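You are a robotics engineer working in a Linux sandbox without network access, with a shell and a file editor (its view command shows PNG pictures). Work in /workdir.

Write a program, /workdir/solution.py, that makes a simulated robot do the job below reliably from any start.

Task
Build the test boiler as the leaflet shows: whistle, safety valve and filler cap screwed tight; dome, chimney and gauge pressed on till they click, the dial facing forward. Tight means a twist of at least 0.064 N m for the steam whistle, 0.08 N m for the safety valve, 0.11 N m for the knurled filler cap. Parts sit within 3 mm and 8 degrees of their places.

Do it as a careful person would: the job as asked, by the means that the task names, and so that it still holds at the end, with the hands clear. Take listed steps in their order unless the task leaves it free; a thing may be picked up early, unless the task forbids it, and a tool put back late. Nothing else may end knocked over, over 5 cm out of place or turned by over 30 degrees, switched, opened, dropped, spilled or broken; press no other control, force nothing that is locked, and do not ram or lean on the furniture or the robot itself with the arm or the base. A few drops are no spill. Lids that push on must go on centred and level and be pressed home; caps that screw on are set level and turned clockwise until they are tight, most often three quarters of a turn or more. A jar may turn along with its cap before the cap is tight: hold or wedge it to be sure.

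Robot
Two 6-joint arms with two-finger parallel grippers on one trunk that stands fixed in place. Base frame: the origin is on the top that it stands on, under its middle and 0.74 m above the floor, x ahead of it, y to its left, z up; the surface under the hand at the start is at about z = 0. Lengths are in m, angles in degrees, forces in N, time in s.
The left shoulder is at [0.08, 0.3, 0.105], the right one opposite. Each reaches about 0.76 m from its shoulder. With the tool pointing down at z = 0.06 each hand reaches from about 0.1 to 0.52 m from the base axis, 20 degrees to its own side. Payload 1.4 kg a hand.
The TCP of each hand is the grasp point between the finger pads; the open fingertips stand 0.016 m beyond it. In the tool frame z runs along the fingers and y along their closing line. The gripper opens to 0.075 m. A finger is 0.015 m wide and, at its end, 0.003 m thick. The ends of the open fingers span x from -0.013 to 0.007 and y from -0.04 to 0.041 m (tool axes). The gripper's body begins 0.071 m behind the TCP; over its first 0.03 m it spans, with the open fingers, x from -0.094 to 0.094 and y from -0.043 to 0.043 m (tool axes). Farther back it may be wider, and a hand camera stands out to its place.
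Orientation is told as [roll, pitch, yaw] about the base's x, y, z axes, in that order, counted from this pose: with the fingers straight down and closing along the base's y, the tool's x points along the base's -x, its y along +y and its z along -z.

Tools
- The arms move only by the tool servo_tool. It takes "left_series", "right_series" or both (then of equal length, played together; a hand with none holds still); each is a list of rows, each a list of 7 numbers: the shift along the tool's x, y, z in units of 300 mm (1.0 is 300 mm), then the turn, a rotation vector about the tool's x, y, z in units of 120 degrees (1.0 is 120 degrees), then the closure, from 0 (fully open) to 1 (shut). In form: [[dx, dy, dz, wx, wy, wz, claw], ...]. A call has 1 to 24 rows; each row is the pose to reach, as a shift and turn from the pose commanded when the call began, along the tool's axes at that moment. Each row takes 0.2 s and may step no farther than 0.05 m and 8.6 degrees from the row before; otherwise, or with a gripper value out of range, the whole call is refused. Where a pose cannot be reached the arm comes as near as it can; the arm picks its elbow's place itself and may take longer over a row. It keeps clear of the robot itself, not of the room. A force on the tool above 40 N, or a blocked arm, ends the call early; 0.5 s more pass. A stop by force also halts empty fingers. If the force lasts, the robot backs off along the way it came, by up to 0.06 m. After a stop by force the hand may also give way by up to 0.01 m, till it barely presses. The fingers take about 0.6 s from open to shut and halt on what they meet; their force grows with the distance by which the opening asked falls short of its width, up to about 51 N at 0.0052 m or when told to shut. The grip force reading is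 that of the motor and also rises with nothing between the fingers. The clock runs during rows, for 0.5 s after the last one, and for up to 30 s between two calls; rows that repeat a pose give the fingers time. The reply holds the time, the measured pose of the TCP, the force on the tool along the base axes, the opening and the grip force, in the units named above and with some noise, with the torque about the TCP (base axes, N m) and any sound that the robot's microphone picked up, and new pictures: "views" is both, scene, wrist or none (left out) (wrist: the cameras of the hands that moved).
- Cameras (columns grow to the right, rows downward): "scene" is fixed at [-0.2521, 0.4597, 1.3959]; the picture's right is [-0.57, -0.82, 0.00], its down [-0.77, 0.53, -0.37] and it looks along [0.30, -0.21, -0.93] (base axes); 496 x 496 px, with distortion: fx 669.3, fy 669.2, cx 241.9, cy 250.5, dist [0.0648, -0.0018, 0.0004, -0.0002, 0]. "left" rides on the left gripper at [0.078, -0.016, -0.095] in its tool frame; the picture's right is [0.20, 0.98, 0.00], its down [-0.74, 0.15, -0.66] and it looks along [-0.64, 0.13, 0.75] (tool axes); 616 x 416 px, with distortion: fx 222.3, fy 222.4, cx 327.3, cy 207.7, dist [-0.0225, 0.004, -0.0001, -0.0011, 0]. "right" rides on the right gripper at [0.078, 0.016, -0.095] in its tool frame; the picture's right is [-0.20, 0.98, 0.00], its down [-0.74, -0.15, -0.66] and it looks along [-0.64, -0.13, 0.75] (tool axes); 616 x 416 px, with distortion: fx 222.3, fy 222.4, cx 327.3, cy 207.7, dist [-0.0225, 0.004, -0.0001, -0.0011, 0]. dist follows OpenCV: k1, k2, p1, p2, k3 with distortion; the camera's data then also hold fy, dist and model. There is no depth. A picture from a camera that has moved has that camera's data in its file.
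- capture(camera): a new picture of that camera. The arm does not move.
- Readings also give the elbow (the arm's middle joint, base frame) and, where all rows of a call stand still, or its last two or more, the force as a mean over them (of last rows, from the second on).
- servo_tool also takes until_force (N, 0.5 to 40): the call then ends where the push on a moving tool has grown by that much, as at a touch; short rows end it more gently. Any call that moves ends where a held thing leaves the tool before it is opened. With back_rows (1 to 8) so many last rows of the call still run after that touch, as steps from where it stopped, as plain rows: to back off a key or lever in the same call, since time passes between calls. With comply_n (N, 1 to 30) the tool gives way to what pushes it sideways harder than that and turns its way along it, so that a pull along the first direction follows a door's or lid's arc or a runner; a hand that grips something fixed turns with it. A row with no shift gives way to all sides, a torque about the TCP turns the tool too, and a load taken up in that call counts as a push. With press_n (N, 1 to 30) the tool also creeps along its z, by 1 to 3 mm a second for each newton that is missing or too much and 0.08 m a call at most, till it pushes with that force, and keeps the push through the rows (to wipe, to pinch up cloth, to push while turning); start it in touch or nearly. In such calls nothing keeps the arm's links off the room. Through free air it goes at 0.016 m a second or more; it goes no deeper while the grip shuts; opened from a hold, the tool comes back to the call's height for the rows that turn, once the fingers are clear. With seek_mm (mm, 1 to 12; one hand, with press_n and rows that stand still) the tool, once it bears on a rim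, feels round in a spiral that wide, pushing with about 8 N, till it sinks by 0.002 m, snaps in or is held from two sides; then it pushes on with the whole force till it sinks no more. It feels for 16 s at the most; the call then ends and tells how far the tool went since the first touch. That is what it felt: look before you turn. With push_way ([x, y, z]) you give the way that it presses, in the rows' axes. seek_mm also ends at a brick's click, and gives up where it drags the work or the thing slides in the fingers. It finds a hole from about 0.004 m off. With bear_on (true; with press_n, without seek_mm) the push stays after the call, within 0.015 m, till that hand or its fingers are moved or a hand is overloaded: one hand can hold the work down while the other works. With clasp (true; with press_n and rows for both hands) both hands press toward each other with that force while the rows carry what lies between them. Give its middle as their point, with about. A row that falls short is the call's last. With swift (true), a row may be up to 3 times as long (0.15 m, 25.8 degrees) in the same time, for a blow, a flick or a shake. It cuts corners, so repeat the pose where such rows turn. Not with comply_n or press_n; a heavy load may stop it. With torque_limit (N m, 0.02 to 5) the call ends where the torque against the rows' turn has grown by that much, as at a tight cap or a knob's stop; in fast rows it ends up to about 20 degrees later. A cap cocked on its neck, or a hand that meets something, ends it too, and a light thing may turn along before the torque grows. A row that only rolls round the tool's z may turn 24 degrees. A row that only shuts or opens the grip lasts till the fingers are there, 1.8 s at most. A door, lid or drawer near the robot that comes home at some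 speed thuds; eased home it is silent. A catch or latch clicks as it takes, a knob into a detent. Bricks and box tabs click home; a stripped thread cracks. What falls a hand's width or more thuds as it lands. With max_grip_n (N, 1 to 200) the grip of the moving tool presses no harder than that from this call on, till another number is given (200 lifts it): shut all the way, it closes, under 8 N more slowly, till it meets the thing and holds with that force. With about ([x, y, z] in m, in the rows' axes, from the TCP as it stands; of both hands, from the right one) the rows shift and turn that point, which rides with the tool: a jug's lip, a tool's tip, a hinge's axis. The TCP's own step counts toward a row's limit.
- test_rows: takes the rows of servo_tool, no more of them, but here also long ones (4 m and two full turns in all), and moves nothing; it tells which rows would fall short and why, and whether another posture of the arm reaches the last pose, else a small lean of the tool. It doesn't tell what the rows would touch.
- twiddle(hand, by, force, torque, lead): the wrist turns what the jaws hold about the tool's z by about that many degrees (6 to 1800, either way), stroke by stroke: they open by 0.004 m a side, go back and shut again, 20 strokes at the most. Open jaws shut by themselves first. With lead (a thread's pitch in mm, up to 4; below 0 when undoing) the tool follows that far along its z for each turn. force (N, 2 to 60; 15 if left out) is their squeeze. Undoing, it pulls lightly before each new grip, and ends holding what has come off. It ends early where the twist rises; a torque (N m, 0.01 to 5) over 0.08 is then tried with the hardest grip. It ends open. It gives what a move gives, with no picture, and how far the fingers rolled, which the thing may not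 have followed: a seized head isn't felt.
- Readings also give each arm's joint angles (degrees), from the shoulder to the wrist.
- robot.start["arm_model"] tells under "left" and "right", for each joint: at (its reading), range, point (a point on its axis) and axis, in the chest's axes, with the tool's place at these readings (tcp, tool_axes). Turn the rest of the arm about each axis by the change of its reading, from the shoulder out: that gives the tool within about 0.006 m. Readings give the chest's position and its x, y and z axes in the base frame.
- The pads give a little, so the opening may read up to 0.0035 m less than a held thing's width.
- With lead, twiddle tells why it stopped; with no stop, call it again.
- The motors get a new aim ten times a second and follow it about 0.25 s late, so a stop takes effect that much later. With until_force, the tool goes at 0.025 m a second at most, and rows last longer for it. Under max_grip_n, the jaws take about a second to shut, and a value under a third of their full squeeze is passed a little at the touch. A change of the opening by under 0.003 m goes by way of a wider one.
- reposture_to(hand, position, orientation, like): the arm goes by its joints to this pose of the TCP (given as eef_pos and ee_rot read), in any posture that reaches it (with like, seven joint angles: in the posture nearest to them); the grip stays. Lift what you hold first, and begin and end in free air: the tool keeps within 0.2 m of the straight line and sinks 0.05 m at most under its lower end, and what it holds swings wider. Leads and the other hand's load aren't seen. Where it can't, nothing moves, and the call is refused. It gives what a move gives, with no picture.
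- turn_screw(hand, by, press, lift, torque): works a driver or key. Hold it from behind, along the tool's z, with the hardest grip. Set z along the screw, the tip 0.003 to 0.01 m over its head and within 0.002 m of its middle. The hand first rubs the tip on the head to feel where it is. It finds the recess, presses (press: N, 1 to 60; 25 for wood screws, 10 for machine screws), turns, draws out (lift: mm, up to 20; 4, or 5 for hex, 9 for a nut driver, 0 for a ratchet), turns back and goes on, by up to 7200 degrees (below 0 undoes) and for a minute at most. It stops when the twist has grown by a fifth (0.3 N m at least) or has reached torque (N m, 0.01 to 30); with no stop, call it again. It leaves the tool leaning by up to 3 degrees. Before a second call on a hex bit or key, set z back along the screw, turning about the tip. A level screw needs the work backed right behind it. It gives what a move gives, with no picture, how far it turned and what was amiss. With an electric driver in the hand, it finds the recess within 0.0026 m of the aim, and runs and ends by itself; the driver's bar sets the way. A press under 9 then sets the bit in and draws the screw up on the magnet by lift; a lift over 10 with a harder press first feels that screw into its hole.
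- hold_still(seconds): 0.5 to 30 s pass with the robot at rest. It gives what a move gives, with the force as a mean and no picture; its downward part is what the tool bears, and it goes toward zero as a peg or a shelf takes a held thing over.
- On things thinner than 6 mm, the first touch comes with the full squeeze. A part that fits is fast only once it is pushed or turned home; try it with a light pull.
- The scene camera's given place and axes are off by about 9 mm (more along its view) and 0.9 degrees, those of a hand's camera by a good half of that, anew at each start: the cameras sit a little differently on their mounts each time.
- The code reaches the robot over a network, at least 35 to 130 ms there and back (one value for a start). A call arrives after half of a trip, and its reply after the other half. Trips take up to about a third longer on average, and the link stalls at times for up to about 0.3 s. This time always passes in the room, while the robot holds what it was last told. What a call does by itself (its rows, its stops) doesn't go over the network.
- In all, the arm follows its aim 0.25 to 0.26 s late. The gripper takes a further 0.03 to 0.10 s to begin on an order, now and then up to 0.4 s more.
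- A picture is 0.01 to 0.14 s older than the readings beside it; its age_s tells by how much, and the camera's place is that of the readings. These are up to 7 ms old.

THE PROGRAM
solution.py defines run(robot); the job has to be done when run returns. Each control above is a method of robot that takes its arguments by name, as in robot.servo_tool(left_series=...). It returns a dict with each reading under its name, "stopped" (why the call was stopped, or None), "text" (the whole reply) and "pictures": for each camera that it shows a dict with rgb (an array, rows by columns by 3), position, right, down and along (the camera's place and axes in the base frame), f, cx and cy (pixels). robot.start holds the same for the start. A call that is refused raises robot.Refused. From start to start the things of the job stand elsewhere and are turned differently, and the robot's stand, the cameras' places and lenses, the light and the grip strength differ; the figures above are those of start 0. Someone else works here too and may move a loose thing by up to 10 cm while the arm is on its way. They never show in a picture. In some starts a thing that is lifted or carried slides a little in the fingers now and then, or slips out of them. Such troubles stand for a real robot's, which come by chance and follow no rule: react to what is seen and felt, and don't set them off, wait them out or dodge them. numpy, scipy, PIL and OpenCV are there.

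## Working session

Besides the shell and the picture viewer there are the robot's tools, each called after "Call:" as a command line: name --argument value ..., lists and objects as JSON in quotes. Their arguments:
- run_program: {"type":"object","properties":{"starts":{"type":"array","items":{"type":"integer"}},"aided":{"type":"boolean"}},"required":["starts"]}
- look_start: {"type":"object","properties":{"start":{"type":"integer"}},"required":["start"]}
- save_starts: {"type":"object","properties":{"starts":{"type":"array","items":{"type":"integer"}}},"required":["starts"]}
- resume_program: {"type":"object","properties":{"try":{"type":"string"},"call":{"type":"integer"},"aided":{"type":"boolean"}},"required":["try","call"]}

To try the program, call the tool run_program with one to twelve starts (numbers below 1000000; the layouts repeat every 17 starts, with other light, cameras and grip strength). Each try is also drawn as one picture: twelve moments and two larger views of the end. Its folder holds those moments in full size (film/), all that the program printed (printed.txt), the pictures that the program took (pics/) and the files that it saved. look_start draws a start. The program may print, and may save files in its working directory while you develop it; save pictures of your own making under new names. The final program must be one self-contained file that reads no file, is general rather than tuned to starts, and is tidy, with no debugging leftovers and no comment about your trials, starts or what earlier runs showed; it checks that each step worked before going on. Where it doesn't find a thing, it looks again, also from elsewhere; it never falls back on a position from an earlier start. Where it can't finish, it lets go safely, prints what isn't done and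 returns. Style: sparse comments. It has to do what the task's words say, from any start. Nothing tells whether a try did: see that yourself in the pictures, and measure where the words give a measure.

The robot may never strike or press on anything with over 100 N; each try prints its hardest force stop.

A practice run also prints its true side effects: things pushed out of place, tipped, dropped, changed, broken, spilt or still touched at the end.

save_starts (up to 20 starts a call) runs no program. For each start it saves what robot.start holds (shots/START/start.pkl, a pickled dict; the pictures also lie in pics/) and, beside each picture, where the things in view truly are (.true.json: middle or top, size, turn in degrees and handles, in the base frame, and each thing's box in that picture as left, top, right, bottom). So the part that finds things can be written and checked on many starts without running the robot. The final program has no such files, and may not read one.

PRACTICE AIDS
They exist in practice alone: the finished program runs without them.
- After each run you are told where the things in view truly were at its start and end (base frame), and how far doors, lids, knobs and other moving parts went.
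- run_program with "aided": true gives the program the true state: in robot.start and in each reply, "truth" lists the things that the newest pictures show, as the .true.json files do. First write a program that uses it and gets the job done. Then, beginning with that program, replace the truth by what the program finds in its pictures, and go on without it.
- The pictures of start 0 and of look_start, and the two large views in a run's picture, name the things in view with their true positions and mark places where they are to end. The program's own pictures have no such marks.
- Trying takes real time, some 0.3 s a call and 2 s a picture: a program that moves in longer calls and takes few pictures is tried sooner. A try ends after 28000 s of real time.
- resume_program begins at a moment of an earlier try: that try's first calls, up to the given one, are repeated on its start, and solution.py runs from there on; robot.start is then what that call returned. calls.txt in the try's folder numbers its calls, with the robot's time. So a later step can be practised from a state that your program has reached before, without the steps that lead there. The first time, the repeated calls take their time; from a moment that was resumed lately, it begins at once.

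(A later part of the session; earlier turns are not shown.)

```bash
cd /workdir; ls -la . dev runs
```

```text
.:
total 48
drwxr-xr-x  8 agent agent 4096 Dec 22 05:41 .
drwxr-xr-x 22 root  root  4096 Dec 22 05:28 ..
drwxr-xr-x  2 agent agent 4096 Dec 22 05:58 dev
drwxr-xr-x  2 agent agent 4096 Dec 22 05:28 pics
drwxr-xr-x  8 agent agent 4096 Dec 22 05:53 runs
drwxr-xr-x 35 agent agent 4096 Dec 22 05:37 shots
-rw-r--r--  1 agent agent 5590 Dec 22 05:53 solution.py
drwxr-xr-x  3 agent agent 4096 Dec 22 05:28 start0
-rw-r--r--  1 agent agent  709 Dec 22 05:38 tools_tab.py
drwxr-xr-x  2 agent agent 4096 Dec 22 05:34 v

dev:
total 407372
drwxr-xr-x 2 agent agent      4096 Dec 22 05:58 .
drwxr-xr-x 8 agent agent      4096 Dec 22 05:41 ..
-rw-r--r-- 1 agent agent      2064 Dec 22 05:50 ba1.py
-rw-r--r-- 1 agent agent      4237 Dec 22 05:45 base0.py
-rw-r--r-- 1 agent agent  72526061 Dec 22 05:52 br_fit.pkl
-rw-r--r-- 1 agent agent       904 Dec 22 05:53 dry.py
-rw-r--r-- 1 agent agent       759 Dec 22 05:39 e1.py
-rw-r--r-- 1 agent agent      1330 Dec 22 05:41 e2.py
-rw-r--r-- 1 agent agent      1298 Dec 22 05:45 e3.py
-rw-r--r-- 1 agent agent      1353 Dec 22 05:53 e4.py
-rw-r--r-- 1 agent agent     38721 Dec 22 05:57 err0.pkl
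-rw-r--r-- 1 agent agent      1818 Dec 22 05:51 f1.py
-rw-r--r-- 1 agent agent       531 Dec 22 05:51 f2.py
-rw-r--r-- 1 agent agent      1471 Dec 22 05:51 f3.py
-rw-r--r-- 1 agent agent       994 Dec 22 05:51 f4.py
-rw-r--r-- 1 agent agent      1145 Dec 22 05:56 f5.py
-rw-r--r-- 1 agent agent      1948 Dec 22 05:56 f6.py
-rw-r--r-- 1 agent agent      1157 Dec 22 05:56 f7.py
-rw-r--r-- 1 agent agent      1846 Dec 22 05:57 f8.py
-rw-r--r-- 1 agent agent      2576 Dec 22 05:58 f9.py
-rw-r--r-- 1 agent agent 172215912 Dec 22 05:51 fb_fit.pkl
-rw-r--r-- 1 agent agent 172214836 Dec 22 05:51 fb_views.pkl
-rw-r--r-- 1 agent agent     26598 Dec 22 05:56 fing_fit.pkl
-rw-r--r-- 1 agent agent      5526 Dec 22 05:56 fitlib.py
-rw-r--r-- 1 agent agent      1127 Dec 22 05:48 mont.py
-rw-r--r-- 1 agent agent      1108 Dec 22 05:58 parts_fit.pkl
-rw-r--r-- 1 agent agent      1016 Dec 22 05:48 plot.py
-rw-r--r-- 1 agent agent     10775 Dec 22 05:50 vis0.py

runs:
total 32
drwxr-xr-x 8 agent agent 4096 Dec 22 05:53 .
drwxr-xr-x 8 agent agent 4096 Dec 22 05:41 ..
drwxr-xr-x 3 agent agent 4096 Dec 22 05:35 002_start5
drwxr-xr-x 4 agent agent 4096 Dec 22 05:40 004_start0
drwxr-xr-x 4 agent agent 4096 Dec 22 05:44 005_start0
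drwxr-xr-x 4 agent agent 4096 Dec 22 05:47 006_start0
drwxr-xr-x 4 agent agent 4096 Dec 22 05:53 007_start0
drwxr-xr-x 4 agent agent 4096 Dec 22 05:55 008_start0
```

```bash
cd /workdir; cat dev/base0.py; echo -----------; cat dev/vis0.py
```

```text
import numpy as np, cv2, pickle, json
from scipy.spatial.transform import Rotation as Rot
R0=np.diag([-1.,1.,-1.])
def rpy(r,p,y): return Rot.from_euler('xyz',[r,p,y],degrees=True).as_matrix()@R0
def to_rpy(R): return Rot.from_matrix(R@R0).as_euler('xyz',degrees=True)
def rv(v): return Rot.from_rotvec(v).as_matrix()
def logR(R): return Rot.from_matrix(R).as_rotvec()
LOG=[];TAG=['']
class Kin:
    def __init__(s,start,hand):
        m=start['arm_model'][hand]
        s.idx=[i for i in range(7) if np.linalg.norm(m['axis'][i])>.5]
        s.at=np.radians(np.array(m['at'])[s.idx]); s.rng=np.radians(np.array(m['range'])[s.idx])
        c=np.array(start['chest position'])
        s.pt=np.array(m['point'])[s.idx]+c; s.ax=np.array(m['axis'])[s.idx]; s.ax/=np.linalg.norm(s.ax,axis=1)[:,None]
        s.tcp=np.array(m['tcp'])+c; s.R=np.array(m['tool_axes']).T
    def fk(s,q,jac=False):
        R=np.eye(3); t=np.zeros(3); P=[];A=[]
        for i in range(6):
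            P.append(R@s.pt[i]+t); A.append(R@s.ax[i])
            Ri=cv2.Rodrigues(s.ax[i]*(q[i]-s.at[i]))[0]
            t=R@(s.pt[i]-Ri@s.pt[i])+t; R=R@Ri
        p=R@s.tcp+t; R=R@s.R
        if jac:
            A=np.array(A); return p,R,np.vstack([np.cross(A,p-np.array(P)).T,A.T])
        return p,R
    def ik(s,p,R,q0=None,margin=0.):
        if q0 is None:
            q0=np.radians([0,10,100,70,90,0.]); d=p-s.pt[0]; q0[0]=np.arctan2(d[1],d[0])*s.ax[0][2]
        q=np.array(q0,float); lo=s.rng[:,0]+np.radians(margin); hi=s.rng[:,1]-np.radians(margin)
        W=np.array([1,1,1,.2,.2,.2])
        for it in range(60):
            pp,RR,J=s.fk(q,True); e=np.r_[p-pp,cv2.Rodrigues(R@RR.T)[0].ravel()]*W
            if np.abs(e).max()<2e-5: break
            J=J*W[:,None]
            dq=np.linalg.solve(J.T@J+1e-4*np.eye(6),J.T@e)
            act=((q>=hi)&(dq>0))|((q<=lo)&(dq<0))
            if act.any():
                J=J*(~act); dq=np.linalg.solve(J.T@J+1e-4*np.eye(6),J.T@e)
            q=np.clip(q+dq*min(1,.4/max(np.abs(dq).max(),1e-9)),lo,hi)
        return q,np.linalg.norm(e)
class Arm:
    def __init__(s,robot,hand):
        s.robot=robot; s.h=hand; s.kin=Kin(robot.start,hand); s.claw=0.; s.take(robot.start); s.cp=s.p.copy(); s.cR=s.R.copy()
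    def take(s,r):
        s.r=r; s.p=np.array(r[s.h+'_eef_pos']); s.R=rpy(*r[s.h+'_ee_rot']); s.gap=r[s.h+'_finger_gap']
        s.q=np.radians(np.array(r[s.h+'_joint angles'])[s.kin.idx]); s.F=np.array(r[s.h+'_wrist_force']); s.M=np.array(r[s.h+'_moment'])
    def rows(s,poses,**kw):
        q=s.q
        for p,R,c in poses:
            q,e=s.kin.ik(p,R,q)
            if e>1e-3: raise RuntimeError('unreachable %s %s'%(p,to_rpy(R)))
        s.qc=q
        rows=[list(map(float,np.r_[s.cR.T@(p-s.cp)/.3,np.degrees(logR(s.cR.T@R))/120,c])) for p,R,c in poses]
        r=s.robot.servo_tool(**{s.h+'_series':rows},**kw); s.take(r); s.cp,s.cR,s.claw=poses[-1]
        LOG.append(dict(h=s.h,cp=s.cp,cR=s.cR,qc=s.qc,r=r,tag=TAG[0]))
        if np.linalg.norm(s.p-s.cp)>.025 or np.linalg.norm(logR(s.R@s.cR.T))>.14: raise RuntimeError('lost '+r['text'])
        return r
    def go(s,p=None,R=None,claw=None,step=.03,rstep=7,hold=0,**kw):
        p=s.cp if p is None else np.array(p,float); R=s.cR if R is None else R; claw=s.claw if claw is None else claw
        w=logR(s.cR.T@R); n=int(max(1,np.ceil(np.linalg.norm(p-s.cp)/step),np.ceil(np.degrees(np.linalg.norm(w))/rstep)))
        poses=[(s.cp+(p-s.cp)*k/n,s.cR@rv(w*k/n),claw) for k in range(1,n+1)]+[(p,R,claw)]*hold
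        while len(poses)>24: s.rows(poses[:24]); poses=poses[24:]
        return s.rows(poses,**kw)
    def show(s,tag=''):
        print(tag,'t%.1f'%s.r['time_s'],'p',s.p.round(4),'err mm',((s.p-s.cp)*1e3).round(1),'rerr',np.degrees(logR(s.R@s.cR.T)).round(1),'q',np.degrees(s.q).round(1),'F',s.F,'M',s.M,'gap',s.gap,s.r['stopped'])
def cam_in_tool(start,h):
    c=start['pictures'][h]; p=np.array(start[h+'_eef_pos']); R=rpy(*start[h+'_ee_rot'])
    return R.T@(c['position']-p), R.T@np.array([c['right'],c['down'],c['along']]).T
def view(start,h,tgt,d,r,p,y,px=(327,85)):
    t,Rc=cam_in_tool(start,h); R=rpy(r,p,y); ray=np.array([(px[0]-327)/222,(px[1]-208)/222,1]); ray/=np.linalg.norm(ray)
    return np.array(tgt)-d*R@Rc@ray-R@t,R
-----------
import numpy as np, cv2
from scipy.spatial.transform import Rotation as Rot

def pose(R=np.eye(3), p=(0, 0, 0)):
    T = np.eye(4); T[:3, :3] = R; T[:3, 3] = p
    return T
def inv(T): return pose(T[:3, :3].T, -T[:3, :3].T @ T[:3, 3])
def apply(T, X): return np.asarray(X) @ T[:3, :3].T + T[:3, 3]
def expm(w): return cv2.Rodrigues(np.asarray(w, float))[0]
def logm(R): return Rot.from_matrix(R).as_rotvec()
def twist(v): return pose(expm(v[3:]), v[:3])
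def flat(x, y, z, yaw): return pose(expm([0, 0, yaw]), [x, y, z])
def unit(v): return v / np.maximum(np.linalg.norm(v, axis=-1, keepdims=True), 1e-12)

def box(mat, x0, x1, y0, y1, z0, z1):
    x0, x1 = sorted((x0, x1)); y0, y1 = sorted((y0, y1))
    ring = np.array([[x0, y0], [x1, y0], [x1, y1], [x0, y1]], float)
    return mat, np.c_[ring, [z0] * 4], np.c_[ring, [z1] * 4]
def cyl(mat, r, h0, h1, at=(0, 0), r1=None, axis=2, n=32, phase=0.):
    a = np.arange(n) * 2 * np.pi / n + phase
    ring = np.c_[np.cos(a), np.sin(a)] * (1.003 if n > 8 else 1)
    ends = [np.c_[ring * s + at, [h] * n] for s, h in ((r, h0), (r if r1 is None else r1, h1))]
    return (mat, *[np.roll(e, axis + 1, 1) for e in ends])

class Model:
    def __init__(s, solids, spacing=1.0, counts=None):
        N, D, first, X, T, N1, N2, own = [], [], [], [], [], [], [], []
        s.mats = [m for m, _, _ in solids]; s.counts = []
        for k, (mat, a, b) in enumerate(solids):
            n = len(a); an, bn = np.roll(a, -1, 0), np.roll(b, -1, 0); mid = (a.mean(0) + b.mean(0)) / 2
            nrm = unit(np.vstack([np.cross(bn - a, b - an), [np.cross(a, an).sum(0)], [np.cross(b, bn).sum(0)]]))
            on = np.vstack([(a + an + b + bn) / 4, a.mean(0), b.mean(0)])
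            nrm *= np.sign(((on - mid) * nrm).sum(1))[:, None]
            first.append(sum(map(len, N))); N.append(nrm); D.append((nrm * on).sum(1) / 1e3)
            i = np.arange(n); P, Q = np.vstack([a, b, a]), np.vstack([an, bn, b])
            f1, f2 = np.r_[i, i, i], np.r_[i * 0 + n, i * 0 + n + 1, (i - 1) % n]
            cnt = counts[k] if counts else np.maximum(1, np.round(np.linalg.norm(Q - P, axis=1) / spacing)).astype(int)
            s.counts.append(cnt); e = np.repeat(np.arange(3 * n), cnt)
            t = (np.arange(len(e)) - np.repeat(np.cumsum(cnt) - cnt, cnt) + .5) / cnt[e]
            X.append((P[e] + (Q - P)[e] * t[:, None]) / 1e3); T.append((Q - P)[e] / cnt[e, None] / 1e3)
            N1.append(nrm[f1[e]]); N2.append(nrm[f2[e]]); own.append(e * 0 + k)
        s.N, s.X, s.T, s.N1, s.N2 = map(np.vstack, (N, X, T, N1, N2))
        s.D, s.own, s.first = np.concatenate(D), np.concatenate(own), np.array(first)
        s.sharp = (s.N1 * s.N2).sum(1) < .85
        s.face_own = np.repeat(np.arange(len(solids)), [len(x) for x in N])
    def cast(s, eye, dirs):
        den = (dirs @ s.N.T).astype(np.float32); den[np.abs(den) < 1e-9] = 1e-9
        t = (s.D - s.N @ eye).astype(np.float32) / den
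        ent = np.where(den < 0, t, np.float32(-9))
        tin = np.maximum.reduceat(ent, s.first, 1); tout = np.minimum.reduceat(np.where(den > 0, t, np.float32(9)), s.first, 1)
        tin[(tin > tout) | (tin < 0)] = 9
        depth = tin.min(1); face = (ent == depth[:, None]).argmax(1)
        return depth, np.where(depth < 9, face, -1)

class Picture:
    def __init__(s, pic):
        s.rgb = pic['rgb']; s.h, s.w = s.rgb.shape[:2]
        s.f = np.array([pic['f'], pic.get('fy', pic['f'])]); s.c = np.array([pic['cx'], pic['cy']]) + OFF
        s.dist = np.array(pic.get('dist', np.zeros(5)), float)
        s.given = pose(Rot.from_matrix(np.array([pic['right'], pic['down'], pic['along']]).T).as_matrix(), pic['position'])
        v = s.rgb.astype(np.float32) / 255; r, g, b = v[..., 0], v[..., 1], v[..., 2]
        y = .3 * r + .59 * g + .11 * b
        s.feat = np.dstack([2 * np.sqrt(y + .02), 2 * (r - g) / (r + g + .15), 1.2 * (g - b) / (g + b + .15)])
    def project(s, X):
        u = X[..., :2] / np.maximum(X[..., 2:], 1e-3); u = np.clip(u, -2.5, 2.5)
        k1, k2, p1, p2, k3 = s.dist; x, y = u[..., 0], u[..., 1]; r2 = x * x + y * y
        g = 1 + r2 * (k1 + r2 * (k2 + r2 * k3))
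        return np.stack([x * g + 2 * p1 * x * y + p2 * (r2 + 2 * x * x), y * g + p1 * (r2 + 2 * y * y) + 2 * p2 * x * y], -1) * s.f + s.c
    def rays(s, px):
        u = cv2.undistortPoints(((np.reshape(px, (-1, 1, 2)) - s.c) / s.f), np.eye(3), s.dist).reshape(-1, 2)
        return unit(np.c_[u, np.ones(len(u))])
    def sample(s, px, img=None):
        px = px.astype(np.float32)
        return cv2.remap(s.feat if img is None else img, px[..., 0], px[..., 1], cv2.INTER_LINEAR, borderMode=cv2.BORDER_REPLICATE)
OFF = np.zeros(2)

def outline(pic, model, T, others=(), mask=None, gap=1.5):
    """visible edge samples of model at T (model -> camera)"""
    eye = inv(T)[:3, 3]; v = eye - model.X
    f1, f2 = (v * model.N1).sum(1) > 0, (v * model.N2).sum(1) > 0
    i = np.flatnonzero((f1 ^ f2) | (f1 & model.sharp))
    Xc = apply(T, model.X[i]); px = pic.project(Xc); tang = pic.project(Xc + model.T[i] @ T[:3, :3].T) - px
    ok = (Xc[:, 2] > .015) & (px > 2).all(1) & (px < [pic.w - 3, pic.h - 3]).all(1)
    ln = np.linalg.norm(tang, axis=1); ok &= (i * .618034) % 1 < ln / gap
    i, Xc, px, tang = i[ok], Xc[ok], px[ok], tang[ok]
    if mask is not None:
        ok = ~mask[px[:, 1].round().astype(int), px[:, 0].round().astype(int)]; i, Xc, px, tang = i[ok], Xc[ok], px[ok], tang[ok]
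    n = unit(tang[:, ::-1] * [1, -1]); m = len(i)
    if not m: return i, px, n, np.zeros((0, 2), object)
    dist = np.linalg.norm(Xc, axis=1)
    rays = np.vstack([unit(Xc), pic.rays(px - .6 * n), pic.rays(px + .6 * n)])
    depth = np.full(3 * m, 9.); mat = np.full(3 * m, '', object); nrm = np.zeros((3 * m, 3))
    for mod, Tm in [(model, T), *others]:
        d, face = mod.cast(inv(Tm)[:3, 3], rays @ Tm[:3, :3]); near = d < depth
        depth[near] = d[near]; mat[near] = np.array(mod.mats, object)[mod.face_own[face[near]]]; nrm[near] = mod.N[face[near]] @ Tm[:3, :3].T
    depth, mat, nrm = depth.reshape(3, m), mat.reshape(3, m), nrm.reshape(3, m, 3)
    ok = depth[0] > dist - .0004
    ok &= (mat[1] != mat[2]) | ((nrm[1] * nrm[2]).sum(1) < .85) | (np.abs(depth[1] - depth[2]) > .008)
    return i[ok], px[ok], n[ok], mat[1:, ok].T

def profiles(pic, px, n, reach):
    s = np.arange(-reach - .5, reach + .51, .5)
    P = px[:, None] + s[None, :, None] * n[:, None]; t = n[:, None, ::-1] * [.8, -.8]
    v = (pic.sample(P) + pic.sample(P + t) + pic.sample(P - t)) / 3
    return s[1:-1], v[:, 2:] - v[:, :-2]

LOOK = dict(black=(.75, 0, 0), wood=(1.15, .45, .1), table=(1.65, .17, .22), tray=(1.75, .02, .05), copper=(1.3, .55, .3),
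            brass=(1.45, .2, .55), steel=(1.5, .02, .03), red=(1.2, 1., .05), white=(1.9, .02, .04), finger=(.9, .03, .03))

def expected(mats, ground):
    d = np.zeros((len(mats), 3))
    for k, (a, b) in enumerate(mats):
        a, b = a or ground, b or ground
        if a and b: d[k] = np.subtract(LOOK[b], LOOK[a])
    return unit(d)

def peaks(pic, px, n, d, reach):
    s, g = profiles(pic, px, n, reach)
    m = np.linalg.norm(g, axis=2); known = d.any(1)[:, None]
    gate = np.where(known, np.clip(.35 + (g * d[:, None]).sum(2) / (m + 1e-6), .03, 1), .7)
    a, b, c = m[:, :-2], m[:, 1:-1], m[:, 2:]
    w = ((b >= a) & (b > c)) * gate[:, 1:-1] * b ** 2 / (b ** 2 + .09 ** 2)
    at = s[1:-1] + .5 * np.clip((a - c) / (2 * (a - 2 * b + c) - 1e-9), -.5, .5)
    top = np.argsort(-w, 1)[:, :6]
    return np.take_along_axis(at, top, 1), np.take_along_axis(w, top, 1)

def pull(at, w, shift, sigma):
    k = w * np.exp(-.5 * ((at - shift[:, None]) / sigma) ** 2); tot = k.sum(1)
    return (k * at).sum(1) / (tot + 1e-9), tot / (tot + .15), np.minimum(tot, 1)

def refine(pic, model, T, spread, frame=None, centre=None, ground='', others=(), mask=None, sigmas=(3, 1.5, .8)):
    """T: model->camera. The pose moves in `frame` (model coords) with prior spread about `centre`."""
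    frame = np.eye(4) if frame is None else frame; centre = T if centre is None else centre
    P = np.diag(1 / np.square(spread)); score = 0; H = P
    for sigma in sigmas:
        i, px, n, mats = outline(pic, model, T, others, mask)
        if len(i) < 8: return T, 0., P, 0
        at, w = peaks(pic, px, n, expected(mats, ground), int(2 * sigma + 2))
        G = T @ frame; Xf = apply(inv(frame), model.X[i])
        J = np.stack([((pic.project(apply(G @ twist(e * 1e-5), Xf)) - px) * n).sum(1) / 1e-5 for e in np.eye(6)], 1)
        D = inv(centre @ frame) @ G; x0 = np.r_[D[:3, 3], logm(D[:3, :3])]; x = np.zeros(6)
        for it in range(6):
            r, k, hit = pull(at, w, J @ x, sigma * (1 - .06 * it)); k = k * .15 / min(sigma, 1.5) ** 2
            H = J.T @ (J * k[:, None]); x = np.linalg.solve(H + P, J.T @ (k * r) - P @ x0)
        T = G @ twist(x) @ inv(frame); score = hit.mean()
    return T, score, H, len(i)

def gradients(pic, blur):
    key = ('g', blur)
    if not hasattr(pic, 'memo'): pic.memo = {}
    if key not in pic.memo:
        f = cv2.GaussianBlur(pic.feat, (0, 0), .8)
        gx, gy = cv2.Sobel(f, cv2.CV_32F, 1, 0) / 8, cv2.Sobel(f, cv2.CV_32F, 0, 1) / 8
        m2 = (gx ** 2 + gy ** 2).sum(2, keepdims=True) + .04 ** 2
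        g = np.dstack([gx / np.sqrt(m2), gy / np.sqrt(m2), (gx ** 2 - gy ** 2).sum(2, keepdims=True) / m2, 2 * (gx * gy).sum(2, keepdims=True) / m2])
        g = cv2.GaussianBlur(g, (0, 0), blur) * np.float32(np.hypot(1, blur / 1.5))
        g[[0, -1]] = 0; g[:, [0, -1]] = 0
        pic.memo[key] = g
    return pic.memo[key]

def sweep(pic, model, T, tries, blur=1.5, ground='', others=(), mask=None, most=220):
    """scores of the poses `tries` (n,4,4), all near T"""
    i, px, n, mats = outline(pic, model, T, others, mask)
    if len(i) < 8: return np.zeros(len(tries))
    k = np.unique(np.linspace(0, len(i) - 1, most).astype(int)); i, n, d = i[k], n[k], expected(mats[k], ground)
    w = np.c_[.6 * d * n[:, :1], .6 * d * n[:, 1:], .4 * (n[:, 0] ** 2 - n[:, 1] ** 2), .8 * n[:, 0] * n[:, 1]].astype(np.float32)
    g = gradients(pic, blur); out = []
    for part in np.array_split(tries, len(tries) // 1500 + 1):
        u = pic.project((model.X[i] @ part[:, :3, :3].transpose(0, 2, 1) + part[:, None, :3, 3]).astype(np.float32)).round().astype(int)
        out.append(np.einsum('hnc,nc->h', g[u[..., 1].clip(0, pic.h - 1), u[..., 0].clip(0, pic.w - 1)], w) / len(i))
    return np.concatenate(out)

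def grid(*axes):
    v = np.stack(np.meshgrid(*[np.atleast_1d(a) for a in axes], indexing='ij'), -1).reshape(-1, 6)
    T = np.tile(np.eye(4), (len(v), 1, 1)); T[:, :3, :3] = Rot.from_rotvec(v[:, 3:]).as_matrix(); T[:, :3, 3] = v[:, :3]
    return T
def span(half, step): return np.linspace(-half, half, 2 * int(round(half / step)) + 1)
```

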